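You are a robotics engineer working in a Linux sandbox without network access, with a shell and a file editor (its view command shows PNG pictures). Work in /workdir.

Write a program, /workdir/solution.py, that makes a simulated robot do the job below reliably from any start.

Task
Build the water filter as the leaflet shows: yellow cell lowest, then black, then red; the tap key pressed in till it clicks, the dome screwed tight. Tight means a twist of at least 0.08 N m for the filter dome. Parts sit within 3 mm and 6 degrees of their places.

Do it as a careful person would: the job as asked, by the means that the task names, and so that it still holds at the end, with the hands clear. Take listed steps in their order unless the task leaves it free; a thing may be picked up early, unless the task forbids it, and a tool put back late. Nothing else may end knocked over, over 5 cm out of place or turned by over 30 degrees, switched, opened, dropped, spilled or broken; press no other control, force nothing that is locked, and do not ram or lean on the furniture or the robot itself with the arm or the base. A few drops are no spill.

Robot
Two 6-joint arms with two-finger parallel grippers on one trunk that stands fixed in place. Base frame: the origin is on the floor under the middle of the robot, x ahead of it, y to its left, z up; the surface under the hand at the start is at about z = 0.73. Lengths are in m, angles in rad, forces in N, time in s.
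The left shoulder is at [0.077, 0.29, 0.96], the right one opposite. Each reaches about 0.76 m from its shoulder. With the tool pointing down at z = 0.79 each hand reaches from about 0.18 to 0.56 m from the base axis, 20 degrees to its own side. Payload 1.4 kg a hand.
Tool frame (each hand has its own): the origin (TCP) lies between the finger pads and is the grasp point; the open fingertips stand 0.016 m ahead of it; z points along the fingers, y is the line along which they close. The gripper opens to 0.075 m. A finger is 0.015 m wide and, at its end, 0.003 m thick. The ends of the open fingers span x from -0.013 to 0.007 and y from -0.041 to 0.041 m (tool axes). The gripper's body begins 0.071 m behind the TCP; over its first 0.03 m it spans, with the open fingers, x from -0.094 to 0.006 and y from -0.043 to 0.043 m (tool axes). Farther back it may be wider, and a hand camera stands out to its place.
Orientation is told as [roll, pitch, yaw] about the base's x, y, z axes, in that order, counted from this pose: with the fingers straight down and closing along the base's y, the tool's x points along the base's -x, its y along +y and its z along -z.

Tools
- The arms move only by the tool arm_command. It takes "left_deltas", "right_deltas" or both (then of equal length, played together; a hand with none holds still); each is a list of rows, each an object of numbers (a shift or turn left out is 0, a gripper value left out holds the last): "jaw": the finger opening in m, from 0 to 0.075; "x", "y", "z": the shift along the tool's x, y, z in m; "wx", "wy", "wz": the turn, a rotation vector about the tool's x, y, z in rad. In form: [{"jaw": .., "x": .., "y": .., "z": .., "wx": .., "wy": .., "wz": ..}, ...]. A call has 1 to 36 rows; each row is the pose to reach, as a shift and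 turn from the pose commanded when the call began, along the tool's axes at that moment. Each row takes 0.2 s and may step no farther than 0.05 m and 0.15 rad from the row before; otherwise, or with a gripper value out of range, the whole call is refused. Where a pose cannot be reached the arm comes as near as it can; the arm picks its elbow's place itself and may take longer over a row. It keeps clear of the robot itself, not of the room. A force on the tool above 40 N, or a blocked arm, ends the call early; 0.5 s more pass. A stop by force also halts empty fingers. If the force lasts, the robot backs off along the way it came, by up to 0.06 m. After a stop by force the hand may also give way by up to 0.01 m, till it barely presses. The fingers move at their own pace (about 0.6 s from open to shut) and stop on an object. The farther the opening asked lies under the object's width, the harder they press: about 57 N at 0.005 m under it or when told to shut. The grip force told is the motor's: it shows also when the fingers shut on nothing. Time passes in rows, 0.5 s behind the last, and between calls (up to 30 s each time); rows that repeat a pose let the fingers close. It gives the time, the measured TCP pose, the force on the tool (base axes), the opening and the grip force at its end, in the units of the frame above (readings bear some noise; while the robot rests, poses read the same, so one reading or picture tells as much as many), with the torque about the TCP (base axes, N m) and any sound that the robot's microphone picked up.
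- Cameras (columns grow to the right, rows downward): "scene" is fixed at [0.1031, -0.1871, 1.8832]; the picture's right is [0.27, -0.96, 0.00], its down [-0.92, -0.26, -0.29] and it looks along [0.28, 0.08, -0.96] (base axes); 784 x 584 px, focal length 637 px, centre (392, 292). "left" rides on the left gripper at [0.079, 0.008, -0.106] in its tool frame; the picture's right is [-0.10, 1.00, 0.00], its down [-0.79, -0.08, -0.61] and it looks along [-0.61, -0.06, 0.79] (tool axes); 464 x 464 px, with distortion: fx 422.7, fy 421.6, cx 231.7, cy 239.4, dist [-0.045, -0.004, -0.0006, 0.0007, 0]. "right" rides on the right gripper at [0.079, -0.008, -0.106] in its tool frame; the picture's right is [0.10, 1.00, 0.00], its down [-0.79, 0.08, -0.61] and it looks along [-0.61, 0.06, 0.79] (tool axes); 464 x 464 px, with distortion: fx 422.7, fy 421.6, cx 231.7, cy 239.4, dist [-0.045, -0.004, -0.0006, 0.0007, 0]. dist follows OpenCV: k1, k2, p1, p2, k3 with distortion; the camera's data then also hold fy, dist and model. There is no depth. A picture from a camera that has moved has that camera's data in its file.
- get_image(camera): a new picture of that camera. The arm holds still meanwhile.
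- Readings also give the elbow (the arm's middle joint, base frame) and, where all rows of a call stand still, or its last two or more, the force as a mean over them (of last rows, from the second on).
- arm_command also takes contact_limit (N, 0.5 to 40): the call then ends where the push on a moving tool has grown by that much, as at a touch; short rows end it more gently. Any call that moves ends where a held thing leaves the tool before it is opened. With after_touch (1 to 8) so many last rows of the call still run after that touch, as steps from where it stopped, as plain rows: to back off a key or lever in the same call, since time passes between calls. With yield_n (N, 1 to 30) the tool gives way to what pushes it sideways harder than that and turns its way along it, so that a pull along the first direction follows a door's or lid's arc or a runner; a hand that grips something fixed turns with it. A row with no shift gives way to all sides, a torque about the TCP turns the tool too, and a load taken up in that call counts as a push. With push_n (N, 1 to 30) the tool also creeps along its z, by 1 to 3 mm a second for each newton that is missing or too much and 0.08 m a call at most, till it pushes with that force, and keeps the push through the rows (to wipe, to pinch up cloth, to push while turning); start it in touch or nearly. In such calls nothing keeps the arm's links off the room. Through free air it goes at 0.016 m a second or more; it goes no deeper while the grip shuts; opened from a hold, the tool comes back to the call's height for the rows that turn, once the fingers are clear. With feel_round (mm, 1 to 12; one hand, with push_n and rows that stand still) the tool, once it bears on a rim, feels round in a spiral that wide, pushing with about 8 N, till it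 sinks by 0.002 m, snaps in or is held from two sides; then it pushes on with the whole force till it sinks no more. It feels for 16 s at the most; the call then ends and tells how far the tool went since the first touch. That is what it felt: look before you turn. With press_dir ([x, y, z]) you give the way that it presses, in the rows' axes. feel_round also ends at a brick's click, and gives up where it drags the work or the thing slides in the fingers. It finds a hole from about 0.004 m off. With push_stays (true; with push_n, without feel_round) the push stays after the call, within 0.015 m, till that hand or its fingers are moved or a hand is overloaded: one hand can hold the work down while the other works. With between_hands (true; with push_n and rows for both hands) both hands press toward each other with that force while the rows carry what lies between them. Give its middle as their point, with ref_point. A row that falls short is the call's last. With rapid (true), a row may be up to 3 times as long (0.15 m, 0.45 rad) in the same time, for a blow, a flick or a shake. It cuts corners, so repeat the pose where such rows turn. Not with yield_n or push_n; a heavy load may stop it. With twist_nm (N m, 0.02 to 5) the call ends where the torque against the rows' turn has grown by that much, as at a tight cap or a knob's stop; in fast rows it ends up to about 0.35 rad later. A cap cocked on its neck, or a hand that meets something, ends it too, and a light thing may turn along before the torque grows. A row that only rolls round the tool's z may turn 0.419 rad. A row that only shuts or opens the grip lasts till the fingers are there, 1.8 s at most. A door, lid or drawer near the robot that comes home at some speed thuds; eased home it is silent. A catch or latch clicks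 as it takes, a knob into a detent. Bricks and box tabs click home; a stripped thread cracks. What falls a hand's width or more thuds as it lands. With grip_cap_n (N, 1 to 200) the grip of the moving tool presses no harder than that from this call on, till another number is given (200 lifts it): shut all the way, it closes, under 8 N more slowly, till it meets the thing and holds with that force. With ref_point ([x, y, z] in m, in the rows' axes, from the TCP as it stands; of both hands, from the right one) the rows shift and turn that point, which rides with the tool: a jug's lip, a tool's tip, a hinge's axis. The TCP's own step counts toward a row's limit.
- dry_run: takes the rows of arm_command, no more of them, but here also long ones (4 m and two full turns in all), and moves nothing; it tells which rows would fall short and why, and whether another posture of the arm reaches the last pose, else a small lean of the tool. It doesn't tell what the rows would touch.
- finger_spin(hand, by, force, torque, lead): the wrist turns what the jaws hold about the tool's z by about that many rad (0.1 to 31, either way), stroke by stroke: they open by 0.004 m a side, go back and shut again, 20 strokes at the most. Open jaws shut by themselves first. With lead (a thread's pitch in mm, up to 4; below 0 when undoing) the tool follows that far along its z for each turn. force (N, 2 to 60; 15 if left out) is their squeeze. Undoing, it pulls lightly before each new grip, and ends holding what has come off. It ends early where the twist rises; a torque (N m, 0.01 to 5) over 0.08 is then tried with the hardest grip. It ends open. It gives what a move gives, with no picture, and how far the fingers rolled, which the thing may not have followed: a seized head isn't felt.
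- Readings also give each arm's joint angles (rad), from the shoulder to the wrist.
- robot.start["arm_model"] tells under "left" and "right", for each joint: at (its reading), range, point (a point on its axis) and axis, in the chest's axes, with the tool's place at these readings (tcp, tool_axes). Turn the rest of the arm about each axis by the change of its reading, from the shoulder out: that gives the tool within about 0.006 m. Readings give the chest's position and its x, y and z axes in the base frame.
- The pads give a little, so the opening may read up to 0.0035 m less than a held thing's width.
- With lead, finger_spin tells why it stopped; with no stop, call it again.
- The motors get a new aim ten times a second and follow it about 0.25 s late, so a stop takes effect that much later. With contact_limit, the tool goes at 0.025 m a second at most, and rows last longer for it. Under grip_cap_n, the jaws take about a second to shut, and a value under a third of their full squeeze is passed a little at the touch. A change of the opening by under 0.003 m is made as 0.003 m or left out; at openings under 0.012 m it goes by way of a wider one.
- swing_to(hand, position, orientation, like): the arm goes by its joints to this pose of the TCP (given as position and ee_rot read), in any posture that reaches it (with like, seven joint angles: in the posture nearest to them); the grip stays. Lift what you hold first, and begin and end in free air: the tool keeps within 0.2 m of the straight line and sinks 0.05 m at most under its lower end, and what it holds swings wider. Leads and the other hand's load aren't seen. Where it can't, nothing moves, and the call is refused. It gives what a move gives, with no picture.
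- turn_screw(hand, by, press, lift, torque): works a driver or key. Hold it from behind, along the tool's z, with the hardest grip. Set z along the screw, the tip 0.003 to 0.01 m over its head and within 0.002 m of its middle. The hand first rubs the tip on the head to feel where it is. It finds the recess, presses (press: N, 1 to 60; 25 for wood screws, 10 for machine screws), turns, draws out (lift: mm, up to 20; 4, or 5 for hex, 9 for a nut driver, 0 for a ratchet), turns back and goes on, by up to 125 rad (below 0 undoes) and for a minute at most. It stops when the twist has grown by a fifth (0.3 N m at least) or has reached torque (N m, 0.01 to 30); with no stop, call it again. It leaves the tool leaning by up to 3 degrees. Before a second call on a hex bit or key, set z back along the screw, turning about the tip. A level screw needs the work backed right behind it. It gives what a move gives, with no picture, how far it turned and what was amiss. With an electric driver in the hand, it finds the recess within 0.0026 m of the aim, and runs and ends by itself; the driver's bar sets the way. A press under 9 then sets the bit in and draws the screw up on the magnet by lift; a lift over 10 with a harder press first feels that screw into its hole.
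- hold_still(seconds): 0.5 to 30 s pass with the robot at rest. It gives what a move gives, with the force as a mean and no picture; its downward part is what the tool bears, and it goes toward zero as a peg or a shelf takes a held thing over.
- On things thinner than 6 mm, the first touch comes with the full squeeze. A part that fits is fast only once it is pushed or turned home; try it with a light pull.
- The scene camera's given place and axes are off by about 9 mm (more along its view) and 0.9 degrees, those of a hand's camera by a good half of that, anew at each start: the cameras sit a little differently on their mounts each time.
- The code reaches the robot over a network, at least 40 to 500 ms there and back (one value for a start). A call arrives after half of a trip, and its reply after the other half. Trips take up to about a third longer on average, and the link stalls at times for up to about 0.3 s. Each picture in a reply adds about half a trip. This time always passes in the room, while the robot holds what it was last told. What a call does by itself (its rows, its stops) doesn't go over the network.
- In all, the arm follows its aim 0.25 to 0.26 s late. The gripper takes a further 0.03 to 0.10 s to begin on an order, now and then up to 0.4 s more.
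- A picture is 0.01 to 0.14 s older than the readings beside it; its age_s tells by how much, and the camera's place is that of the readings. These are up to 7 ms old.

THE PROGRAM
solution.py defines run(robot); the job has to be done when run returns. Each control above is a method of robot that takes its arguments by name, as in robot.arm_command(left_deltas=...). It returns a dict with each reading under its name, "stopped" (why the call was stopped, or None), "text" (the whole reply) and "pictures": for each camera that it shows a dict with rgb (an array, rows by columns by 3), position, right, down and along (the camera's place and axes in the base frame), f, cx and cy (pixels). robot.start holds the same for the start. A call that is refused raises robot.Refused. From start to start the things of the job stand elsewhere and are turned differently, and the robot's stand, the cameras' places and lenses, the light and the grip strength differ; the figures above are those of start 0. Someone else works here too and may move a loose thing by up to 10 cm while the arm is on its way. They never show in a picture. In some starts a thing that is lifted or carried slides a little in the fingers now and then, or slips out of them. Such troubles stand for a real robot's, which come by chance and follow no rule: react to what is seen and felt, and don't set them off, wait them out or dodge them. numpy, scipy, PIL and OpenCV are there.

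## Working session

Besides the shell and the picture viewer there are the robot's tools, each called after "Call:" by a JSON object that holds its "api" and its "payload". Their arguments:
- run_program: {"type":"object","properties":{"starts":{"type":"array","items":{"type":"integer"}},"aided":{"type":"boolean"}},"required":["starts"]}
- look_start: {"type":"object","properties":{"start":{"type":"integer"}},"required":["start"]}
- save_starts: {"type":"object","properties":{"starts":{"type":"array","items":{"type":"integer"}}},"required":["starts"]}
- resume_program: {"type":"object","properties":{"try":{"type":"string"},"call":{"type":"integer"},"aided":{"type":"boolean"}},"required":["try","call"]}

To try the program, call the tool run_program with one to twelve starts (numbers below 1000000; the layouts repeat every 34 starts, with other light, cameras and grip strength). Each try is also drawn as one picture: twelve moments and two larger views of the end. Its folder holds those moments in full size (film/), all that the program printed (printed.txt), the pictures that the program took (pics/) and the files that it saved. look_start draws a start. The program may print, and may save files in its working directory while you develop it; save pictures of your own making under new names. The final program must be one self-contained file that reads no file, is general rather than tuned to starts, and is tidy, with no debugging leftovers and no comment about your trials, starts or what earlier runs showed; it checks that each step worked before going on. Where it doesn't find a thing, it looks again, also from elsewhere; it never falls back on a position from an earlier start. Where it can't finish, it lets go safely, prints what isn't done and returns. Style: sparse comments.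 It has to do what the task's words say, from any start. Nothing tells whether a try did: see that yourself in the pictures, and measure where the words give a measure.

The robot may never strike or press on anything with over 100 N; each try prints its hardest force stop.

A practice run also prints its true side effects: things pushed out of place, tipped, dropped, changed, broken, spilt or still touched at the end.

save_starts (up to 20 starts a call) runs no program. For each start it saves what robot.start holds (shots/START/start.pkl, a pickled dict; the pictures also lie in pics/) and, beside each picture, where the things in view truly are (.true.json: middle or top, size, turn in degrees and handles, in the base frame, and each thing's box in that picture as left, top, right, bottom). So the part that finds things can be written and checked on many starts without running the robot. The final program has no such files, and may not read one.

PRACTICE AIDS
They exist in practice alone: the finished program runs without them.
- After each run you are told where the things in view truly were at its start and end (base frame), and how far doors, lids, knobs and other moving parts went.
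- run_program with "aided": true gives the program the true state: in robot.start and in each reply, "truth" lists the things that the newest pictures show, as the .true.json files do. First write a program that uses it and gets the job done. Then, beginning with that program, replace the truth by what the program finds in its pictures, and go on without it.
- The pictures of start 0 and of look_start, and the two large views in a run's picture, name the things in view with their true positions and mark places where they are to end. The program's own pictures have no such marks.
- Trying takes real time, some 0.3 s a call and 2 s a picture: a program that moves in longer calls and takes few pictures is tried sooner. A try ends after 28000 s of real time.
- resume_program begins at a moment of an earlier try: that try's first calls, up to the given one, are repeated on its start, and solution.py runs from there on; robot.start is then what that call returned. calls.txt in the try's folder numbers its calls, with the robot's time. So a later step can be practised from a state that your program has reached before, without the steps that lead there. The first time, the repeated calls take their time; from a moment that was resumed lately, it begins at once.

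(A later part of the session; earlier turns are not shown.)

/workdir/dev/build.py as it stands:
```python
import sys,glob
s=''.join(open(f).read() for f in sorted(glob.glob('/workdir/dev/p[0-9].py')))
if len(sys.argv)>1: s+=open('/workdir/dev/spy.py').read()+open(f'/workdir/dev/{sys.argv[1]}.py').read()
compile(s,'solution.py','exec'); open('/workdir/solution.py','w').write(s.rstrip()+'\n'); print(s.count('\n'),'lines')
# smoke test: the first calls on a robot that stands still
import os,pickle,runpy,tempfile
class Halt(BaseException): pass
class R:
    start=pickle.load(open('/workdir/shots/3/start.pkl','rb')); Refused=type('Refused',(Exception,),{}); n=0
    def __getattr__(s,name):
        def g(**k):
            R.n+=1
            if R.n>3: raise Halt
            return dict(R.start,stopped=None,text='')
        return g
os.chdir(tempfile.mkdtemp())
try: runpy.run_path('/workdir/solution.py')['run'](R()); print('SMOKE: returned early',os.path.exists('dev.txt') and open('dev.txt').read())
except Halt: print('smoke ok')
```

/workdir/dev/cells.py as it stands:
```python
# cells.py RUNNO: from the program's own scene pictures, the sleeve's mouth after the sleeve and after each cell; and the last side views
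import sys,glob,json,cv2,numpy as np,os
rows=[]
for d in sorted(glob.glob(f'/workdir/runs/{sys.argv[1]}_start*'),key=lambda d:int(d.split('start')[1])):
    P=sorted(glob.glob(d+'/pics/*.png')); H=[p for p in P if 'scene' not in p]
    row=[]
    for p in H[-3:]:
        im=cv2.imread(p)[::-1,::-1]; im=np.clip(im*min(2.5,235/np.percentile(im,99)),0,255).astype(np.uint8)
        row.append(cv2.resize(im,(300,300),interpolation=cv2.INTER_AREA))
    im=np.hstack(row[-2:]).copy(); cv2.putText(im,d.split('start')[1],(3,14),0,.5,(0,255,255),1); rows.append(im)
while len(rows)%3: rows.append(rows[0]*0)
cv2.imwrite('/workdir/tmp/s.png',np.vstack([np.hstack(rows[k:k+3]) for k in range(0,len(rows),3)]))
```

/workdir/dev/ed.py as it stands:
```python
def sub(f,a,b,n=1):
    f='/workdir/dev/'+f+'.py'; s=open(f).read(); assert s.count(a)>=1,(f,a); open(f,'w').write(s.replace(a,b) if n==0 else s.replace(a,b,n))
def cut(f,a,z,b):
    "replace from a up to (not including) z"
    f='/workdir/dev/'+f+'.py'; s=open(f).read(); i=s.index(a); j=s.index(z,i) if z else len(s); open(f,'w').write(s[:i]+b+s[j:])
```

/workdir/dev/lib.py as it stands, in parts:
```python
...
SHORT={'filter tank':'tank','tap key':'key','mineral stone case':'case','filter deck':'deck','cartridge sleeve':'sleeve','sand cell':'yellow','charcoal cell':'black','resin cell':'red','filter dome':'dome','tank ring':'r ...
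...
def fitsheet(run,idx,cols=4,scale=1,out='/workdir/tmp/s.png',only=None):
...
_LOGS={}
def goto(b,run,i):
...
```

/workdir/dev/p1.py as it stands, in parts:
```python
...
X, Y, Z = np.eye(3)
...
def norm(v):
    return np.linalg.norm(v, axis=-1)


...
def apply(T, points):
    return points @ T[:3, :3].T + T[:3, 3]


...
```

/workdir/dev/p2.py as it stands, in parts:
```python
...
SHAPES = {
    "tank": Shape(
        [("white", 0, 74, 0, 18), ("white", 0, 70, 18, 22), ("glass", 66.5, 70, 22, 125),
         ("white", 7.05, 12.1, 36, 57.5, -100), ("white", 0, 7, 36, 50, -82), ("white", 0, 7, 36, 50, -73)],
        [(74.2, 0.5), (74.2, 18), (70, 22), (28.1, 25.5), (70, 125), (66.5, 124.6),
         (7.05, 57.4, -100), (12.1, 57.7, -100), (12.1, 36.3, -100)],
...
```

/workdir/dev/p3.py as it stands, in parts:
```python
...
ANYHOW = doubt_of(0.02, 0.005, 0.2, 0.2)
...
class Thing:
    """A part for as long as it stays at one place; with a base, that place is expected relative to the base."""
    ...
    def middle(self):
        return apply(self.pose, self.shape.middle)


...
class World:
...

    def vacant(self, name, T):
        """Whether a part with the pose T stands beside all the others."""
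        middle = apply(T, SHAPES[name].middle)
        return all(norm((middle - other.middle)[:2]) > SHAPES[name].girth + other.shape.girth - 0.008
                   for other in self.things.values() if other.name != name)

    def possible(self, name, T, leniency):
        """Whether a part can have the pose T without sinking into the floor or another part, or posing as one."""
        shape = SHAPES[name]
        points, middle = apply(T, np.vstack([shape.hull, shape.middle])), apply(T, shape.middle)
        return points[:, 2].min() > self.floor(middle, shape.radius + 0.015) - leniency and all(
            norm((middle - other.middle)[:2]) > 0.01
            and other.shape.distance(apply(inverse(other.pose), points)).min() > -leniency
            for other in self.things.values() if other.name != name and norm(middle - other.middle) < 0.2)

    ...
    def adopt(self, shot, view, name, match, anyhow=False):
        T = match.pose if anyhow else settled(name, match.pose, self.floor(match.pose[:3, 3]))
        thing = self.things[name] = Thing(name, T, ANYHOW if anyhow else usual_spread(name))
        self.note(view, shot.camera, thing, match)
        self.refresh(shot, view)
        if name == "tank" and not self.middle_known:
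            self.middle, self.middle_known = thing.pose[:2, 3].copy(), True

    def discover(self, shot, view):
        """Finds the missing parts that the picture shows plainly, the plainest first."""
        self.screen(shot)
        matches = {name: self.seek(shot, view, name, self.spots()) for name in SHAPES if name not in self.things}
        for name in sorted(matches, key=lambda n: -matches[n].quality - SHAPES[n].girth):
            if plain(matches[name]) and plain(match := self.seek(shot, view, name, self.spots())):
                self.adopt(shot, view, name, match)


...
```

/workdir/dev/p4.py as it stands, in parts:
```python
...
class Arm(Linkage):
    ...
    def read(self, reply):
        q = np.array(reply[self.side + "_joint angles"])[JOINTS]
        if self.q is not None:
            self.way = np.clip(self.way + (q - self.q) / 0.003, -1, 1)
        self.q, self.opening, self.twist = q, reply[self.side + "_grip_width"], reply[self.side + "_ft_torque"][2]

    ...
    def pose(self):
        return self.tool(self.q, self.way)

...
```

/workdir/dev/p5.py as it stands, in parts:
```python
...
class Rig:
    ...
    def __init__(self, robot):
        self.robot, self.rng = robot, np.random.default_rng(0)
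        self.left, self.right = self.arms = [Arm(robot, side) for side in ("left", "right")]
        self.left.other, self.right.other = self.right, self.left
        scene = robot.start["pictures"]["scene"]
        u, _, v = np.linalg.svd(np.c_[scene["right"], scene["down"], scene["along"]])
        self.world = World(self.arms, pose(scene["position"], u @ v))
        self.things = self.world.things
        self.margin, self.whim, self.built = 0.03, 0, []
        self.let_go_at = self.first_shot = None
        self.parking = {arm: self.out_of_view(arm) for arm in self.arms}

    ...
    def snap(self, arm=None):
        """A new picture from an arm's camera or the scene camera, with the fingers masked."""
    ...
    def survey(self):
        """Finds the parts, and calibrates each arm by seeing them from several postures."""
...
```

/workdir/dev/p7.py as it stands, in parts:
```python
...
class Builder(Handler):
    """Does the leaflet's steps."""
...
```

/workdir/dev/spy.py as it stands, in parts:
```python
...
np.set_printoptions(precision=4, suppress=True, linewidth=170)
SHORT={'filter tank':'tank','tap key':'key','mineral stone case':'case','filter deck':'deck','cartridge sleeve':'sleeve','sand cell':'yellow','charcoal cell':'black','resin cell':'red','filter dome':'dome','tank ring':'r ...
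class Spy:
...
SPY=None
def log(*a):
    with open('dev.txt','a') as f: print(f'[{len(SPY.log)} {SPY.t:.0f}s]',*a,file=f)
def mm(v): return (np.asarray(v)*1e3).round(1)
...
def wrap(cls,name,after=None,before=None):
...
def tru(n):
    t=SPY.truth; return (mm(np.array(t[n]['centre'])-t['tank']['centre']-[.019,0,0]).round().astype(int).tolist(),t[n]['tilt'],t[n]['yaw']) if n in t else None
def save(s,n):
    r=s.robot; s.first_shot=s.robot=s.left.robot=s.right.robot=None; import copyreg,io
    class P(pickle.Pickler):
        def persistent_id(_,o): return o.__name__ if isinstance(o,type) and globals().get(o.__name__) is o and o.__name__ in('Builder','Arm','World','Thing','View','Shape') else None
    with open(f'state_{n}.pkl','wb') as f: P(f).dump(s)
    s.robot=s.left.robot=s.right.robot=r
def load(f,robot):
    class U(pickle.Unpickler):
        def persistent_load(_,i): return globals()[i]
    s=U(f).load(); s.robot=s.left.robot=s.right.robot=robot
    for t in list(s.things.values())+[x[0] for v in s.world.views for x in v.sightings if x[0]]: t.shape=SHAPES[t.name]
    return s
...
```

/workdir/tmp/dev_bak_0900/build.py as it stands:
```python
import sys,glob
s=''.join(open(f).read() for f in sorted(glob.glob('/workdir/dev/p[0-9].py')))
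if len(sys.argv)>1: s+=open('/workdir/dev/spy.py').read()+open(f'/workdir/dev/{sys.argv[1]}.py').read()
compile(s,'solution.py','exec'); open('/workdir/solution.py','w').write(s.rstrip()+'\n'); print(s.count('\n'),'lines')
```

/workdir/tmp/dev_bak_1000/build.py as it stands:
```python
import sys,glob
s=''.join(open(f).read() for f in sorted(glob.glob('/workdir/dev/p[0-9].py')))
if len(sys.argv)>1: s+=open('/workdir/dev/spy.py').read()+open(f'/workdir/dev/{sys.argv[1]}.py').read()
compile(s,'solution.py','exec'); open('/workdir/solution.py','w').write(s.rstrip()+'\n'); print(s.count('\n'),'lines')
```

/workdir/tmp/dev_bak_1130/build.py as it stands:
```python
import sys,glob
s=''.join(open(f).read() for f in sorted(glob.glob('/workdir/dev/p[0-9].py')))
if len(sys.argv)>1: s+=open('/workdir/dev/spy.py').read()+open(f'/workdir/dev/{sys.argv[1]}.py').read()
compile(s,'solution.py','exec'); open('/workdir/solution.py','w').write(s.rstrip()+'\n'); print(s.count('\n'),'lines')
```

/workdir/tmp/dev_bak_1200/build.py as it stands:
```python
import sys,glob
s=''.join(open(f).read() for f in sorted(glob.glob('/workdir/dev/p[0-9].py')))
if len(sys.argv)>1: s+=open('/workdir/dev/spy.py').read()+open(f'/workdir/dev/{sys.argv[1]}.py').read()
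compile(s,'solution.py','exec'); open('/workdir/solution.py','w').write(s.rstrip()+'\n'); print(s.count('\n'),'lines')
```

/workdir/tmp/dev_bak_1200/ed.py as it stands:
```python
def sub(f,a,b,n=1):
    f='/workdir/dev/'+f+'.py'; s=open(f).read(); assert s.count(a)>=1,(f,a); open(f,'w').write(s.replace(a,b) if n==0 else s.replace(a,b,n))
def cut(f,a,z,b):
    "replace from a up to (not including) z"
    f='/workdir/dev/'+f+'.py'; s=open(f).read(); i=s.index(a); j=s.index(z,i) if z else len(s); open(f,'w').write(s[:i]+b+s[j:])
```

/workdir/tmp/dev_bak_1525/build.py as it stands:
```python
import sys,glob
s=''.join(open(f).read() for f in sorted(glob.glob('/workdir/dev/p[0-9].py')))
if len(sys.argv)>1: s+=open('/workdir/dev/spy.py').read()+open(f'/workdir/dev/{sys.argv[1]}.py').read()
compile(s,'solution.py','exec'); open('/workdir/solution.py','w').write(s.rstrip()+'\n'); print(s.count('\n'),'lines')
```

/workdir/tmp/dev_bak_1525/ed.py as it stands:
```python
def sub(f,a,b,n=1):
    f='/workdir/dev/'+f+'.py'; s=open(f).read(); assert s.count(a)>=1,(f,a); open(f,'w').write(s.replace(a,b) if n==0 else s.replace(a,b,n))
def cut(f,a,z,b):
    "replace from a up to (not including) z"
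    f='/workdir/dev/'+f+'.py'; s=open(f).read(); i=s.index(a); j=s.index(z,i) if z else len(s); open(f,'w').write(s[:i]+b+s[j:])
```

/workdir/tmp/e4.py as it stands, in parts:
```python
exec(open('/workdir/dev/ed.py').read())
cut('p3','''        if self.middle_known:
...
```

View /workdir/tmp/s.png

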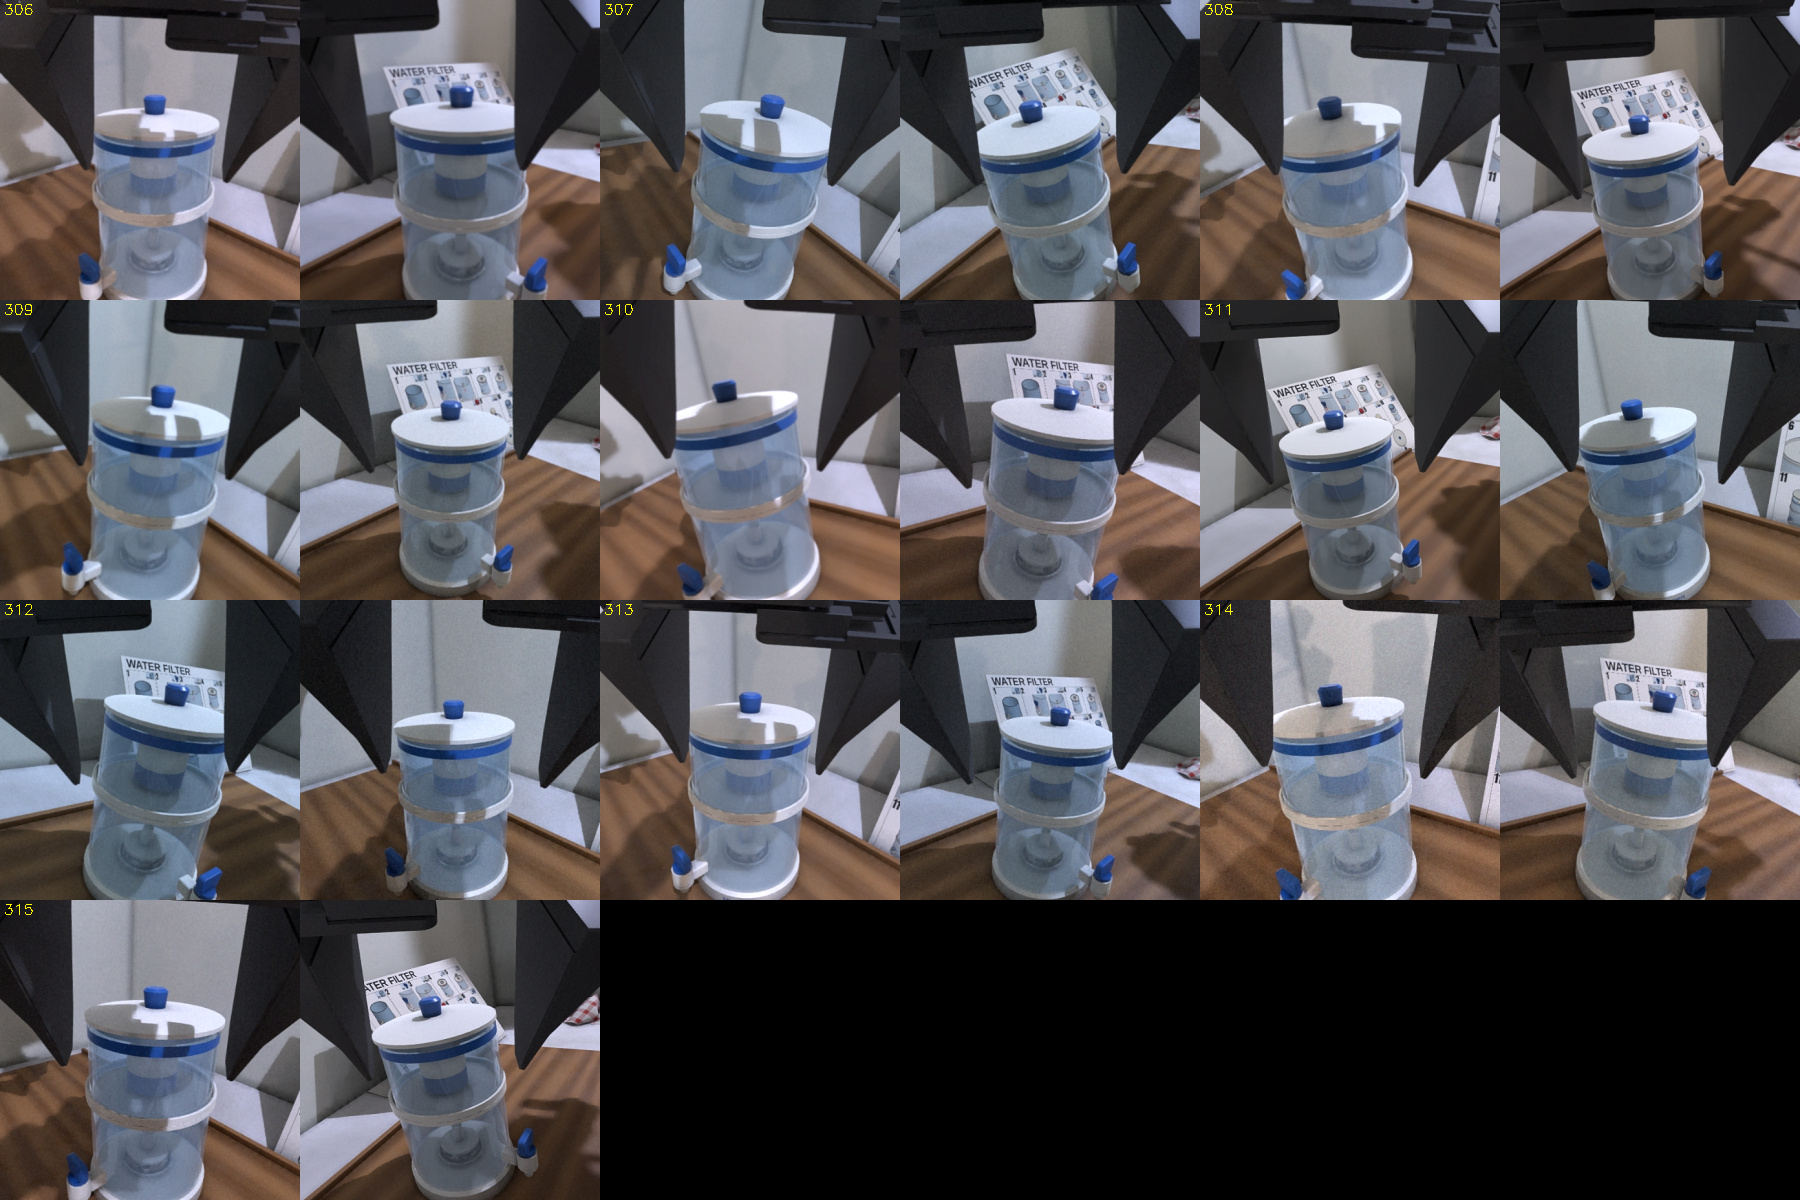

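```bash
cd /workdir && cat > dev/order.py <<'E'
# order.py RUNNO: the sleeve's mouth in the scene pictures, from the deck on
import sys,glob,json,cv2,numpy as np,re,pickle
TR=pickle.load(open('/workdir/tmp/truth.pkl','rb')); rows=[]
for d in sorted(glob.glob(f'/workdir/runs/{sys.argv[1]}_start*'),key=lambda d:int(d.split('start')[1])):
    n=int(d.split('start')[1]); t=json.load(open(glob.glob(f'/workdir/shots/{n%34}/pics/*scene.true.json')[0]))
    t=t if isinstance(t,list) else next(v for v in t.values() if isinstance(v,list)); c=np.array(next(x for x in t if x['name']=='filter tank')['centre'])+[.019,0,.09]
    row=[]
    for p in sorted(glob.glob(d+'/pics/*scene.png'))[-11:-2]:
        j=json.load(open(p[:-3]+'json')); v=c-j['position']; u=np.array([v@j['right'],v@j['down']])/(v@j['along'])*j['f']+[j['cx'],j['cy']]
        im=cv2.getRectSubPix(cv2.imread(p),(80,80),tuple(u.tolist())); im=np.clip(im*min(2.5,235/np.percentile(im,99)),0,255).astype(np.uint8)
        row.append(cv2.resize(im,(110,110),interpolation=cv2.INTER_CUBIC))
    im=np.hstack(row).copy(); cv2.putText(im,str(n),(3,14),0,.5,(0,255,255),1); rows.append(im)
cv2.imwrite('/workdir/tmp/s.png',np.vstack(rows))
E
python dev/order.py 024
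```

```text
(no output)
```

View /workdir/tmp/s.png

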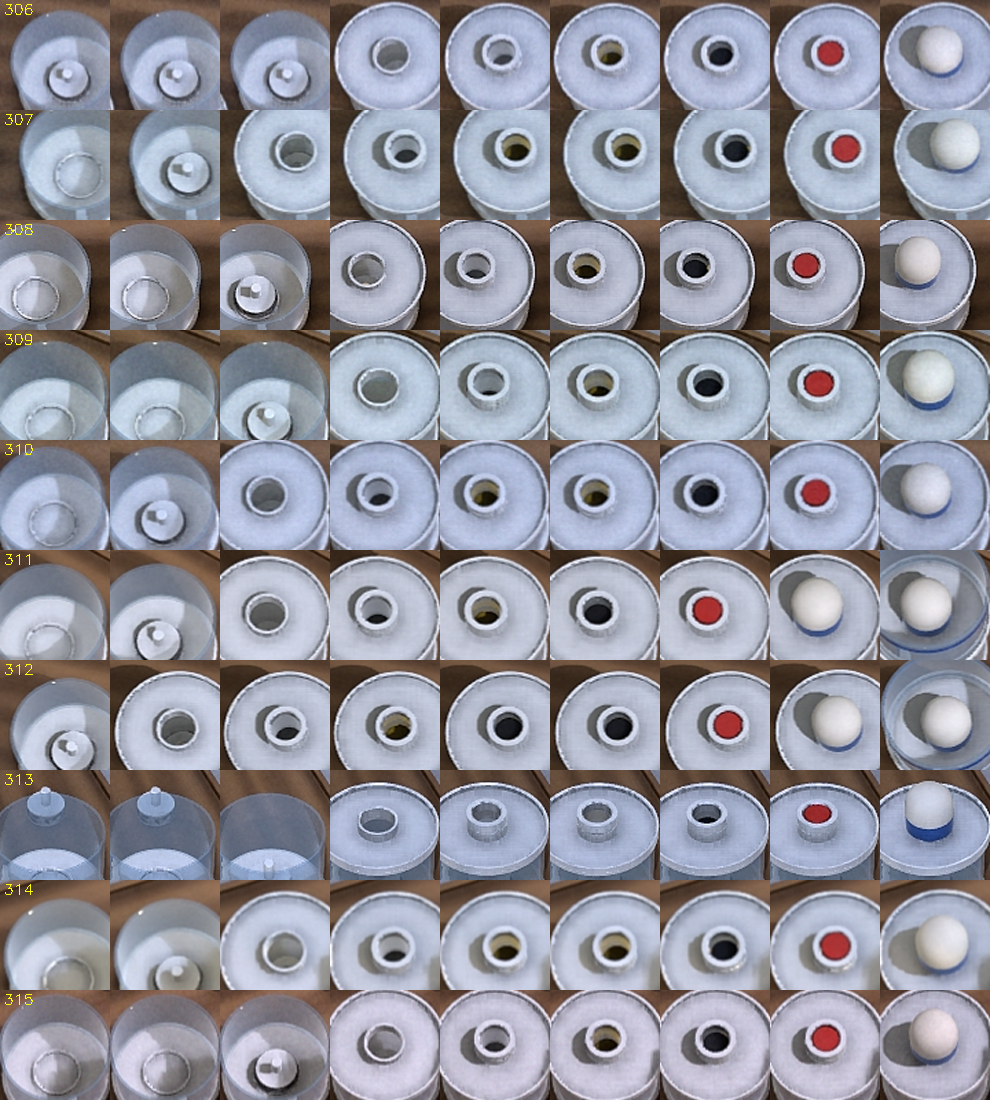

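```bash
cd /workdir; cat > tmp/v.py <<'E'
import sys,cv2,numpy as np,glob
d=sys.argv[1]; ims=[]; cols=int(sys.argv[2]); sz=int(sys.argv[3])
for k in sys.argv[4:]:
    p=glob.glob(f'/workdir/runs/{d}/pics/{int(k):03d}_*.png')[0]; im=cv2.imread(p)
    im=im[100:564,120:584] if 'scene' in p else im[::-1,::-1]
    im=cv2.resize(np.ascontiguousarray(im),(sz,sz),interpolation=cv2.INTER_AREA); cv2.putText(im,p.split('/')[-1],(3,14),0,.5,(0,255,255),1); ims.append(im)
while len(ims)%cols: ims.append(ims[0]*0)
cv2.imwrite('/workdir/tmp/s.png',np.vstack([np.hstack(ims[k:k+cols]) for k in range(0,len(ims),cols)]))
E
python tmp/v.py 024_start306 5 330 47 50 53 56 59 62 65 155 157 159; ls runs/024_start306/pics | grep png | sed -n 70,100p | tr '\n' ' '
```

```text
172_left.png 174_left.png 177_left.png 179_left.png 181_left.png 184_right.png 188_left.png 190_left.png 192_left.png 195_right.png 199_left.png 201_left.png 204_right.png 206_right.png 209_right.png 211_right.png 213_right.png 215_right.png 217_right.png 219_scene.png 221_right.png 226_right.png 229_right.png 230_left.png 232_right.png 233_left.png 240_left.png 241_right.png 243_left.png 246_left.png 248_left.png 
```

View /workdir/tmp/s.png

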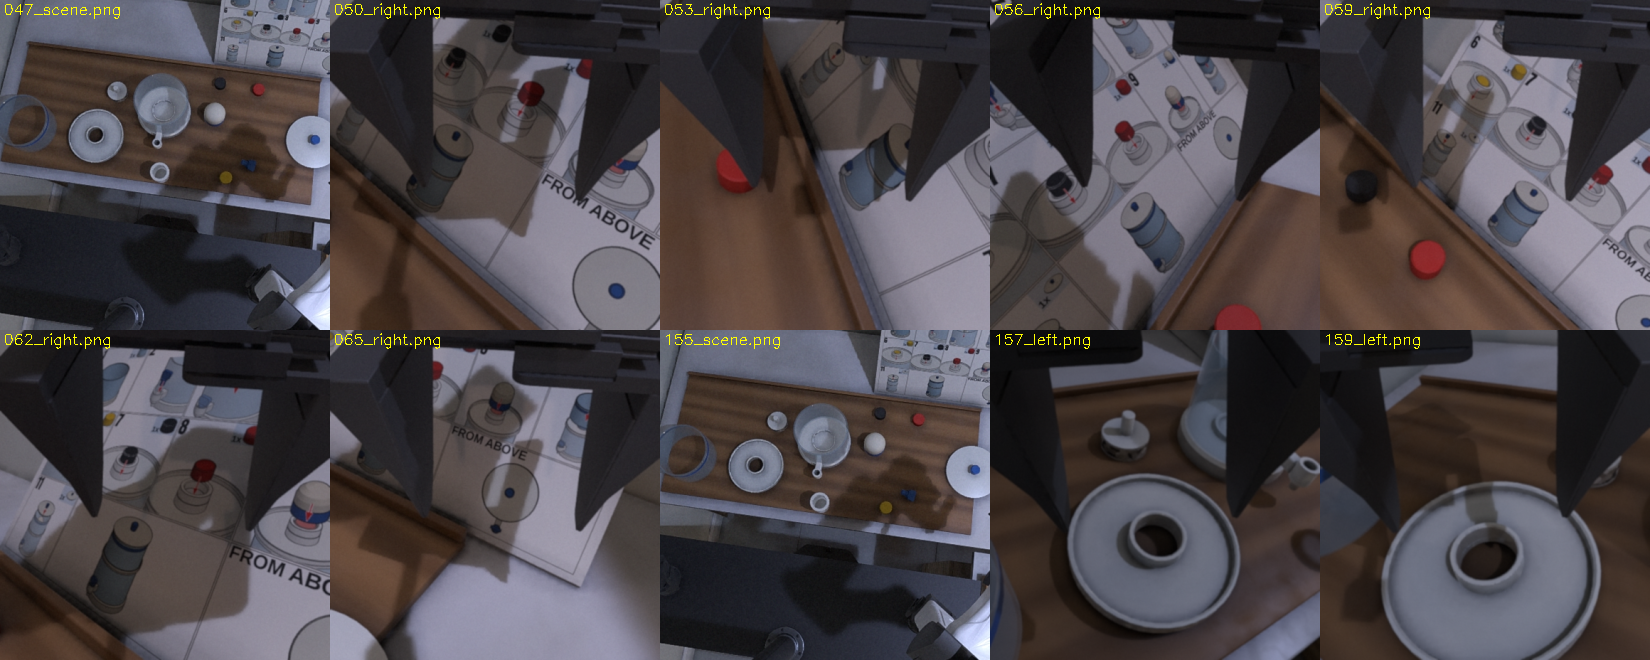

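```bash
cd /workdir && cat > dev/x11.py <<'E'

# ======== test: the survey alone; at most 4 inspections a part
class Stop(BaseException): pass
def _b(s):
    s.survey(); save(s,'key')
    t=SPY.truth
    log('end',[(n,mm(s.things[n].middle-s.things['tank'].pose[:3,3]-.0625*Z-np.array(tru(n)[0])/1e3).round().tolist()) for n in s.things if n!='tank' and n in t and norm(s.things[n].middle-s.things['tank'].pose[:3,3]-.0625*Z-np.array(tru(n)[0])/1e3)>.006])
Builder.build=_b
_in=Builder.inspect; CNT={}
def _in2(s,n,p):
    CNT[n]=CNT.get(n,0)+1
    return CNT[n]<=3 and _in(s,n,p)
Builder.inspect=_in2
wrap(World,'adopt',lambda s,r,c,sh,v,n,m,a=False:log('  adopt',n,v.arm and v.arm.side,'%.2f %.2f %.2f'%(m.edges,m.colour,m.shown),s.things[n].middle.round(3),'true',n in SPY.truth and SPY.truth[n]['centre']))
E
python dev/build.py x11
```

```text
2242 lines
cpu 27
smoke ok
```

Call:
{"api": "run_program", "payload": {"starts": [306,308,311,312], "aided": true}}

```text
start 306: the program ran to its end; ended at 236 s after 64 calls; force stops 0; side effects: none; picture: runs/025_start306/film.png
truly, at the start (base frame, m): mineral stone case middle [0.52, 0.14, 0.765], turned -90.0 degrees; filter deck middle [0.385, 0.175, 0.755], turned -90.0 degrees; cartridge sleeve middle [0.303, -0.02, 0.774], turned 49.0 degrees; sand cell middle [0.319, -0.194, 0.752], turned -147.0 degrees; charcoal cell middle [0.585, -0.145, 0.752], turned 146.0 degrees; resin cell middle [0.581, -0.255, 0.752], turned -18.0 degrees; tank ring middle [0.385, 0.363, 0.784], turned -84.0 degrees; tank lid middle [0.452, -0.419, 0.761], turned -134.0 degrees; tap key middle [0.365, -0.25, 0.752], turned -9.0 degrees; filter dome middle [0.489, -0.141, 0.771], turned 179.0 degrees; filter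 tank middle [0.461, 0.0, 0.804], turned -90.0 degrees; teak board middle [0.46, 0.0, 0.742], turned -90.0 degrees; red checked towel middle [0.424, -0.737, 0.751], its own corners [[0.417, -0.645, 0.731], [0.355, -0.778, 0.731], [0.43, -0.826, 0.741], [0.454, -0.665, 0.731]], 25% lying open; wooden tray middle [-0.02, -0.615, 0.741], turned 0.0 degrees
truly, at the end (base frame, m): mineral stone case middle [0.52, 0.14, 0.765], turned -90.0 degrees; filter deck middle [0.385, 0.175, 0.755], turned -90.0 degrees; cartridge sleeve middle [0.303, -0.02, 0.774], turned 49.0 degrees; sand cell middle [0.319, -0.194, 0.752], turned -147.0 degrees; charcoal cell middle [0.585, -0.145, 0.752], turned 146.0 degrees; resin cell middle [0.581, -0.255, 0.752], turned -18.0 degrees; tank ring middle [0.385, 0.363, 0.784], turned -84.0 degrees; tank lid middle [0.452, -0.419, 0.761], turned -134.0 degrees; tap key middle [0.365, -0.25, 0.752], turned -9.0 degrees; filter dome middle [0.489, -0.141, 0.771], turned 179.0 degrees; red checked towel middle [0.424, -0.737, 0.751], its own corners [[0.417, -0.645, 0.731], [0.355, -0.778, 0.731], [0.43, -0.826, 0.741], [0.454, -0.665, 0.731]], 25% lying open
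cpu 147

start 308: the program ran to its end; ended at 109 s after 37 calls; force stops 0; side effects: none; picture: runs/025_start308/film.png
truly, at the start (base frame, m): mineral stone case middle [0.475, 0.24, 0.765], turned -102.0 degrees; filter deck middle [0.335, 0.175, 0.755], turned -90.0 degrees; cartridge sleeve middle [0.557, 0.212, 0.774], turned 142.0 degrees; sand cell middle [0.264, -0.164, 0.752], turned 72.0 degrees; charcoal cell middle [0.518, -0.164, 0.752], turned -82.0 degrees; resin cell middle [0.301, -0.104, 0.752], turned -4.0 degrees; tank ring middle [0.387, 0.392, 0.784], turned 76.0 degrees; tank lid middle [0.312, -0.31, 0.761], turned -46.0 degrees; tap key middle [0.554, 0.058, 0.752], turned 6.0 degrees; filter dome middle [0.546, -0.364, 0.771], turned 171.0 degrees; filter tank middle [0.411, 0.0, 0.804], turned -90.0 degrees; teak board middle [0.41, 0.0, 0.742], turned -90.0 degrees
truly, at the end (base frame, m): mineral stone case middle [0.475, 0.24, 0.765], turned -102.0 degrees; filter deck middle [0.335, 0.175, 0.755], turned -90.0 degrees; cartridge sleeve middle [0.557, 0.212, 0.774], turned 142.0 degrees; sand cell middle [0.264, -0.164, 0.752], turned 72.0 degrees; charcoal cell middle [0.518, -0.164, 0.752], turned -82.0 degrees; resin cell middle [0.301, -0.104, 0.752], turned -4.0 degrees; tank ring middle [0.387, 0.392, 0.784], turned 76.0 degrees; tank lid middle [0.312, -0.31, 0.761], turned -46.0 degrees; tap key middle [0.554, 0.058, 0.752], turned 6.0 degrees; filter dome middle [0.546, -0.364, 0.771], turned 171.0 degrees
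cpu 46

start 311: the program ran to its end; ended at 96 s after 35 calls; force stops 0; side effects: none; picture: runs/025_start311/film.png
truly, at the start (base frame, m): mineral stone case middle [0.518, 0.148, 0.765], turned 8.0 degrees; filter deck middle [0.385, 0.175, 0.755], turned -90.0 degrees; cartridge sleeve middle [0.602, 0.232, 0.774], turned 145.0 degrees; sand cell middle [0.32, -0.096, 0.752], turned 4.0 degrees; charcoal cell middle [0.32, -0.039, 0.752], turned 86.0 degrees; resin cell middle [0.484, -0.418, 0.752], turned -98.0 degrees; tank ring middle [0.38, 0.389, 0.784], turned 115.0 degrees; tank lid middle [0.349, -0.401, 0.761], turned -115.0 degrees; tap key middle [0.551, -0.214, 0.752], turned -74.0 degrees; filter dome middle [0.589, -0.287, 0.771], turned 59.0 degrees; filter tank middle [0.461, 0.0, 0.804], turned -90.0 degrees; teak board middle [0.46, 0.0, 0.742], turned -90.0 degrees; red checked towel middle [0.424, -0.737, 0.751], its own corners [[0.417, -0.645, 0.731], [0.355, -0.778, 0.731], [0.43, -0.826, 0.741], [0.454, -0.665, 0.731]], 25% lying open
truly, at the end (base frame, m): mineral stone case middle [0.518, 0.148, 0.765], turned 8.0 degrees; filter deck middle [0.385, 0.175, 0.755], turned -90.0 degrees; cartridge sleeve middle [0.602, 0.232, 0.774], turned 145.0 degrees; sand cell middle [0.32, -0.096, 0.752], turned 4.0 degrees; charcoal cell middle [0.32, -0.039, 0.752], turned 86.0 degrees; resin cell middle [0.484, -0.418, 0.752], turned -98.0 degrees; tank ring middle [0.38, 0.389, 0.784], turned 115.0 degrees; tank lid middle [0.349, -0.401, 0.761], turned -115.0 degrees; tap key middle [0.551, -0.214, 0.752], turned -74.0 degrees; filter dome middle [0.589, -0.287, 0.771], turned 59.0 degrees
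cpu 49

start 312: the program ran to its end; ended at 109 s after 35 calls; force stops 0; side effects: none; picture: runs/025_start312/film.png
truly, at the start (base frame, m): mineral stone case middle [0.547, 0.196, 0.765], turned -162.0 degrees; filter deck middle [0.335, 0.225, 0.755], turned -90.0 degrees; cartridge sleeve middle [0.514, 0.278, 0.774], turned -95.0 degrees; sand cell middle [0.325, -0.107, 0.752], turned 154.0 degrees; charcoal cell middle [0.41, -0.085, 0.752], turned -21.0 degrees; resin cell middle [0.549, -0.215, 0.752], turned 16.0 degrees; tank ring middle [0.484, 0.432, 0.784], turned -41.0 degrees; tank lid middle [0.441, -0.352, 0.761], turned 88.0 degrees; tap key middle [0.506, -0.104, 0.752], turned -14.0 degrees; filter dome middle [0.268, -0.037, 0.771], turned -94.0 degrees; filter tank middle [0.411, 0.05, 0.804], turned -90.0 degrees; teak board middle [0.41, 0.05, 0.742], turned -90.0 degrees; red checked towel middle [0.374, -0.687, 0.751], its own corners [[0.367, -0.595, 0.731], [0.305, -0.728, 0.731], [0.38, -0.776, 0.741], [0.404, -0.615, 0.731]], 25% lying open; filter leaflet middle [0.697, -0.287, 0.863], turned -91.0 degrees
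truly, at the end (base frame, m): mineral stone case middle [0.547, 0.196, 0.765], turned -162.0 degrees; filter deck middle [0.335, 0.225, 0.755], turned -90.0 degrees; cartridge sleeve middle [0.514, 0.278, 0.774], turned -95.0 degrees; sand cell middle [0.325, -0.107, 0.752], turned 154.0 degrees; charcoal cell middle [0.41, -0.085, 0.752], turned -21.0 degrees; resin cell middle [0.549, -0.215, 0.752], turned 16.0 degrees; tank ring middle [0.484, 0.432, 0.784], turned -41.0 degrees; tank lid middle [0.441, -0.352, 0.761], turned 88.0 degrees; tap key middle [0.506, -0.104, 0.752], turned -14.0 degrees; filter dome middle [0.268, -0.037, 0.771], turned -94.0 degrees; red checked towel middle [0.374, -0.687, 0.751], its own corners [[0.367, -0.595, 0.731], [0.305, -0.728, 0.731], [0.38, -0.776, 0.741], [0.404, -0.615, 0.731]], 25% lying open
cpu 50
```

```bash
cd /workdir; cat runs/025_start306/dev.txt | cut -c1-170; for s in 308 311 312; do echo "## $s"; grep -v adopt runs/025_start$s/dev.txt | cut -c1-170; done
```

```text
[3 4s]   adopt lid None 0.96 0.78 1.00 [ 0.457 -0.429  0.761] true [0.452, -0.419, 0.761]
[3 4s]   adopt red None 0.93 0.82 1.00 [ 0.584 -0.266  0.752] true [0.581, -0.255, 0.752]
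[3 4s]   adopt case None 0.84 0.89 1.00 [0.52  0.124 0.766] true [0.52, 0.14, 0.765]
[3 4s]   adopt tank None 0.62 0.92 1.00 [ 0.482 -0.009  0.804] true [0.461, 0.0, 0.804]
[3 4s]   adopt sleeve None 0.89 0.66 1.00 [ 0.306 -0.028  0.775] true [0.303, -0.02, 0.774]
[3 4s]   adopt yellow None 0.91 0.57 1.00 [ 0.322 -0.202  0.752] true [0.319, -0.194, 0.752]
[3 4s]   adopt dome None 0.98 0.45 1.00 [ 0.491 -0.149  0.771] true [0.489, -0.141, 0.771]
[3 4s]   adopt ring None 0.72 0.56 1.00 [0.39  0.352 0.784] true [0.385, 0.363, 0.784]
[3 4s]   adopt key None 0.61 0.83 1.00 [ 0.367 -0.257  0.752] true [0.365, -0.25, 0.752]
[3 4s]   adopt black None 0.74 0.57 1.00 [0.387 0.17  0.752] true [0.585, -0.145, 0.752]
[38 115s]  inspect deck [ 0.704 -0.349  0.742] False False ([-95, 175, -49], 0, -90.0)
[40 123s]  inspect deck [ 0.642 -0.309  0.742] False False ([-95, 175, -49], 0, -90.0)
[42 134s]  inspect deck [ 0.642 -0.469  0.742] False False ([-95, 175, -49], 0, -90.0)
[46 153s]   adopt black left 0.60 0.65 1.00 [0.384 0.174 0.773] true [0.585, -0.145, 0.752]
[48 161s]   adopt black left 0.51 0.46 1.00 [0.386 0.171 0.768] true [0.585, -0.145, 0.752]
[50 170s]   adopt black left 0.62 0.63 1.00 [0.383 0.177 0.777] true [0.585, -0.145, 0.752]
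[52 179s]  inspect black [0.385 0.175 0.752] False False ([105, -145, -52], 0, 146.0)
[54 187s]  inspect black [0.385 0.175 0.742] False False ([105, -145, -52], 0, 146.0)
[56 195s]   adopt black left 0.62 0.42 1.00 [0.392 0.182 0.754] true [0.585, -0.145, 0.752]
[58 204s]   adopt black left 0.56 0.39 1.00 [0.39  0.188 0.764] true [0.585, -0.145, 0.752]
[60 214s]   adopt black left 0.63 0.44 1.00 [0.386 0.174 0.764] true [0.585, -0.145, 0.752]
[62 224s]   adopt black left 0.53 0.47 1.00 [0.384 0.176 0.78 ] true [0.585, -0.145, 0.752]
[62 224s]  inspect black [0.342 0.151 0.742] False False ([105, -145, -52], 0, 146.0)
[62 224s] survey missing ['deck', 'black']
[62 224s] end []
## 308
[35 105s] survey missing []
[35 105s] end []
## 311
[35 96s] survey missing []
[35 96s] end []
## 312
[35 109s] survey missing []
[35 109s] end []
```

```bash
cd /workdir && python - <<'E'
exec(open('/workdir/dev/ed.py').read())
cut('p3',"    def vacant(self","    def possible(",'''    def overlapped(self, name, T):
        """The other parts that stand where a part with the pose T would."""
        middle = apply(T, SHAPES[name].middle)
        return [other for other in self.things.values() if other.name != name
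                and norm((middle - other.middle)[:2]) < SHAPES[name].girth + other.shape.girth - 0.008]

    def vacant(self, name, T):
        """Whether a place is free, but for unconfirmed small parts that may be mere details of this one."""
        return not any(other.close_looks or other.base or other.shape.girth > SHAPES[name].girth / 2
                       for other in self.overlapped(name, T))

''')
sub('p3','''        thing = self.things[name] = Thing(name, T, ANYHOW''','''        for other in self.overlapped(name, T) if self.vacant(name, T) else ():
            del self.things[other.name]
        thing = self.things[name] = Thing(name, T, ANYHOW''')
sub('p3','"""Finds the missing parts that the picture shows plainly, the plainest first."""','"""Finds the missing parts that the picture shows plainly, the widest and plainest first."""')
sub('p3','-matches[n].quality - SHAPES[n].girth)','-matches[n].quality - 4 * SHAPES[n].girth)')
E
cat > tmp/k4.py <<'E'
exec(open('/workdir/dev/lib.py').read())
# first scene picture (arms parked) of many runs: what discover finds
import collections
runs=sorted(glob.glob('/workdir/runs/025_*'))+sorted(glob.glob('/workdir/runs/02[023]_*'))
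def one(d):
    run=d.split('/')[-1]
    try: s,L=pickle.load(open(d+'/log.pkl','rb'))
    except Exception: return
    class R: start=s
    b=Builder(R()); i=next(i for i,l in enumerate(L) if l.get('pictures')); _LOGS[run]=(s,L)
    arm,T=goto(b,run,i); _LOGS.clear(); b.world.discover(*b.snap())
    bad=[n for n,t in b.things.items() if n in T and norm(t.middle[:2]-T[n]['centre'][:2]-(.019*X[:2] if n=='tank' else 0))>.04]
    return run,'missing',[n for n in SHAPES if n not in b.things],'false',bad
import multiprocessing as mp
with mp.Pool(2) as p:
    for r in p.imap(one,runs):
        if r and (r[2] or r[4]): print(*r)
print(len(runs))
E
time python tmp/k4.py
```

```text
025_start306 missing ['deck'] false ['black']
025_start308 missing ['key', 'ring'] false []
020_start133 missing ['key'] false []
020_start142 missing ['key'] false []
020_start163 missing ['key'] false []
022_start171 missing ['key'] false []
022_start199 missing ['ring'] false []
023_start201 missing ['ring'] false []
023_start203 missing ['key', 'deck'] false []
023_start206 missing ['deck', 'sleeve', 'yellow', 'ring'] false []
30
real	9m6.379s
user	17m38.194s
sys	0m1.983s
```

```bash
cd /workdir && cat > tmp/k5.py <<'E'
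exec(open('/workdir/dev/lib.py').read())
for run in ('025_start306','023_start203','023_start206','023_start201','025_start308'):
    s,L=pickle.load(open(f'runs/{run}/log.pkl','rb')); F=pickle.load(open(f'runs/{run}/fits.pkl','rb')); i=next(i for i,l in enumerate(L) if l.get('pictures'))
    T={SHORT[t['name']]:t for l in [s]+L for t in l.get('truth',[])[::-1] if t['name'] in SHORT and l.get('tag','')==''}
    print(run,[(f[1],'%.2f %.2f %.2f'%f[3:6],int(1e3*norm((f[6]@f[2])[:2,3]-T[f[1]]['centre'][:2]))) for f in F if f[0]==i and f[1] in('deck','ring')])
fitsheet('025_start306',[2],1,2,only=['deck','black'])
E
python tmp/k5.py
```

```text
025_start306 [('deck', '0.68 0.94 1.00', 17), ('ring', '0.72 0.59 1.00', 14), ('deck', '0.52 0.96 1.00', 16), ('ring', '0.72 0.56 1.00', 13)]
023_start203 [('deck', '0.56 0.96 1.00', 8), ('ring', '0.79 0.61 1.00', 12), ('ring', '0.77 0.57 1.00', 5)]
023_start206 [('deck', '0.35 0.89 1.00', 432), ('ring', '0.56 0.39 0.46', 117)]
023_start201 [('deck', '0.71 0.95 1.00', 26), ('ring', '0.67 0.23 1.00', 197), ('deck', '0.70 0.96 1.00', 13)]
025_start308 [('deck', '0.71 0.95 1.00', 24), ('ring', '0.70 0.30 0.79', 23), ('deck', '0.75 0.97 1.00', 15)]
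```

View /workdir/tmp/s.png

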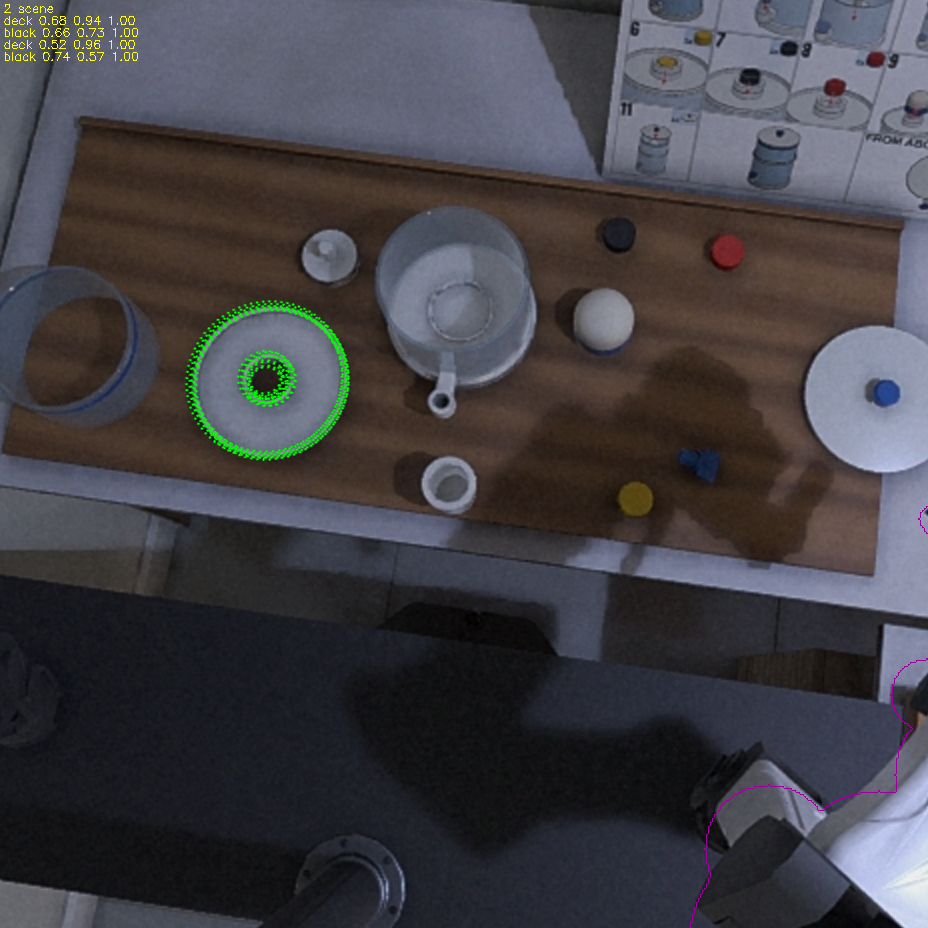

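```bash
cd /workdir && python dev/build.py x7
```

```text
2236 lines
cpu 23
smoke ok
```

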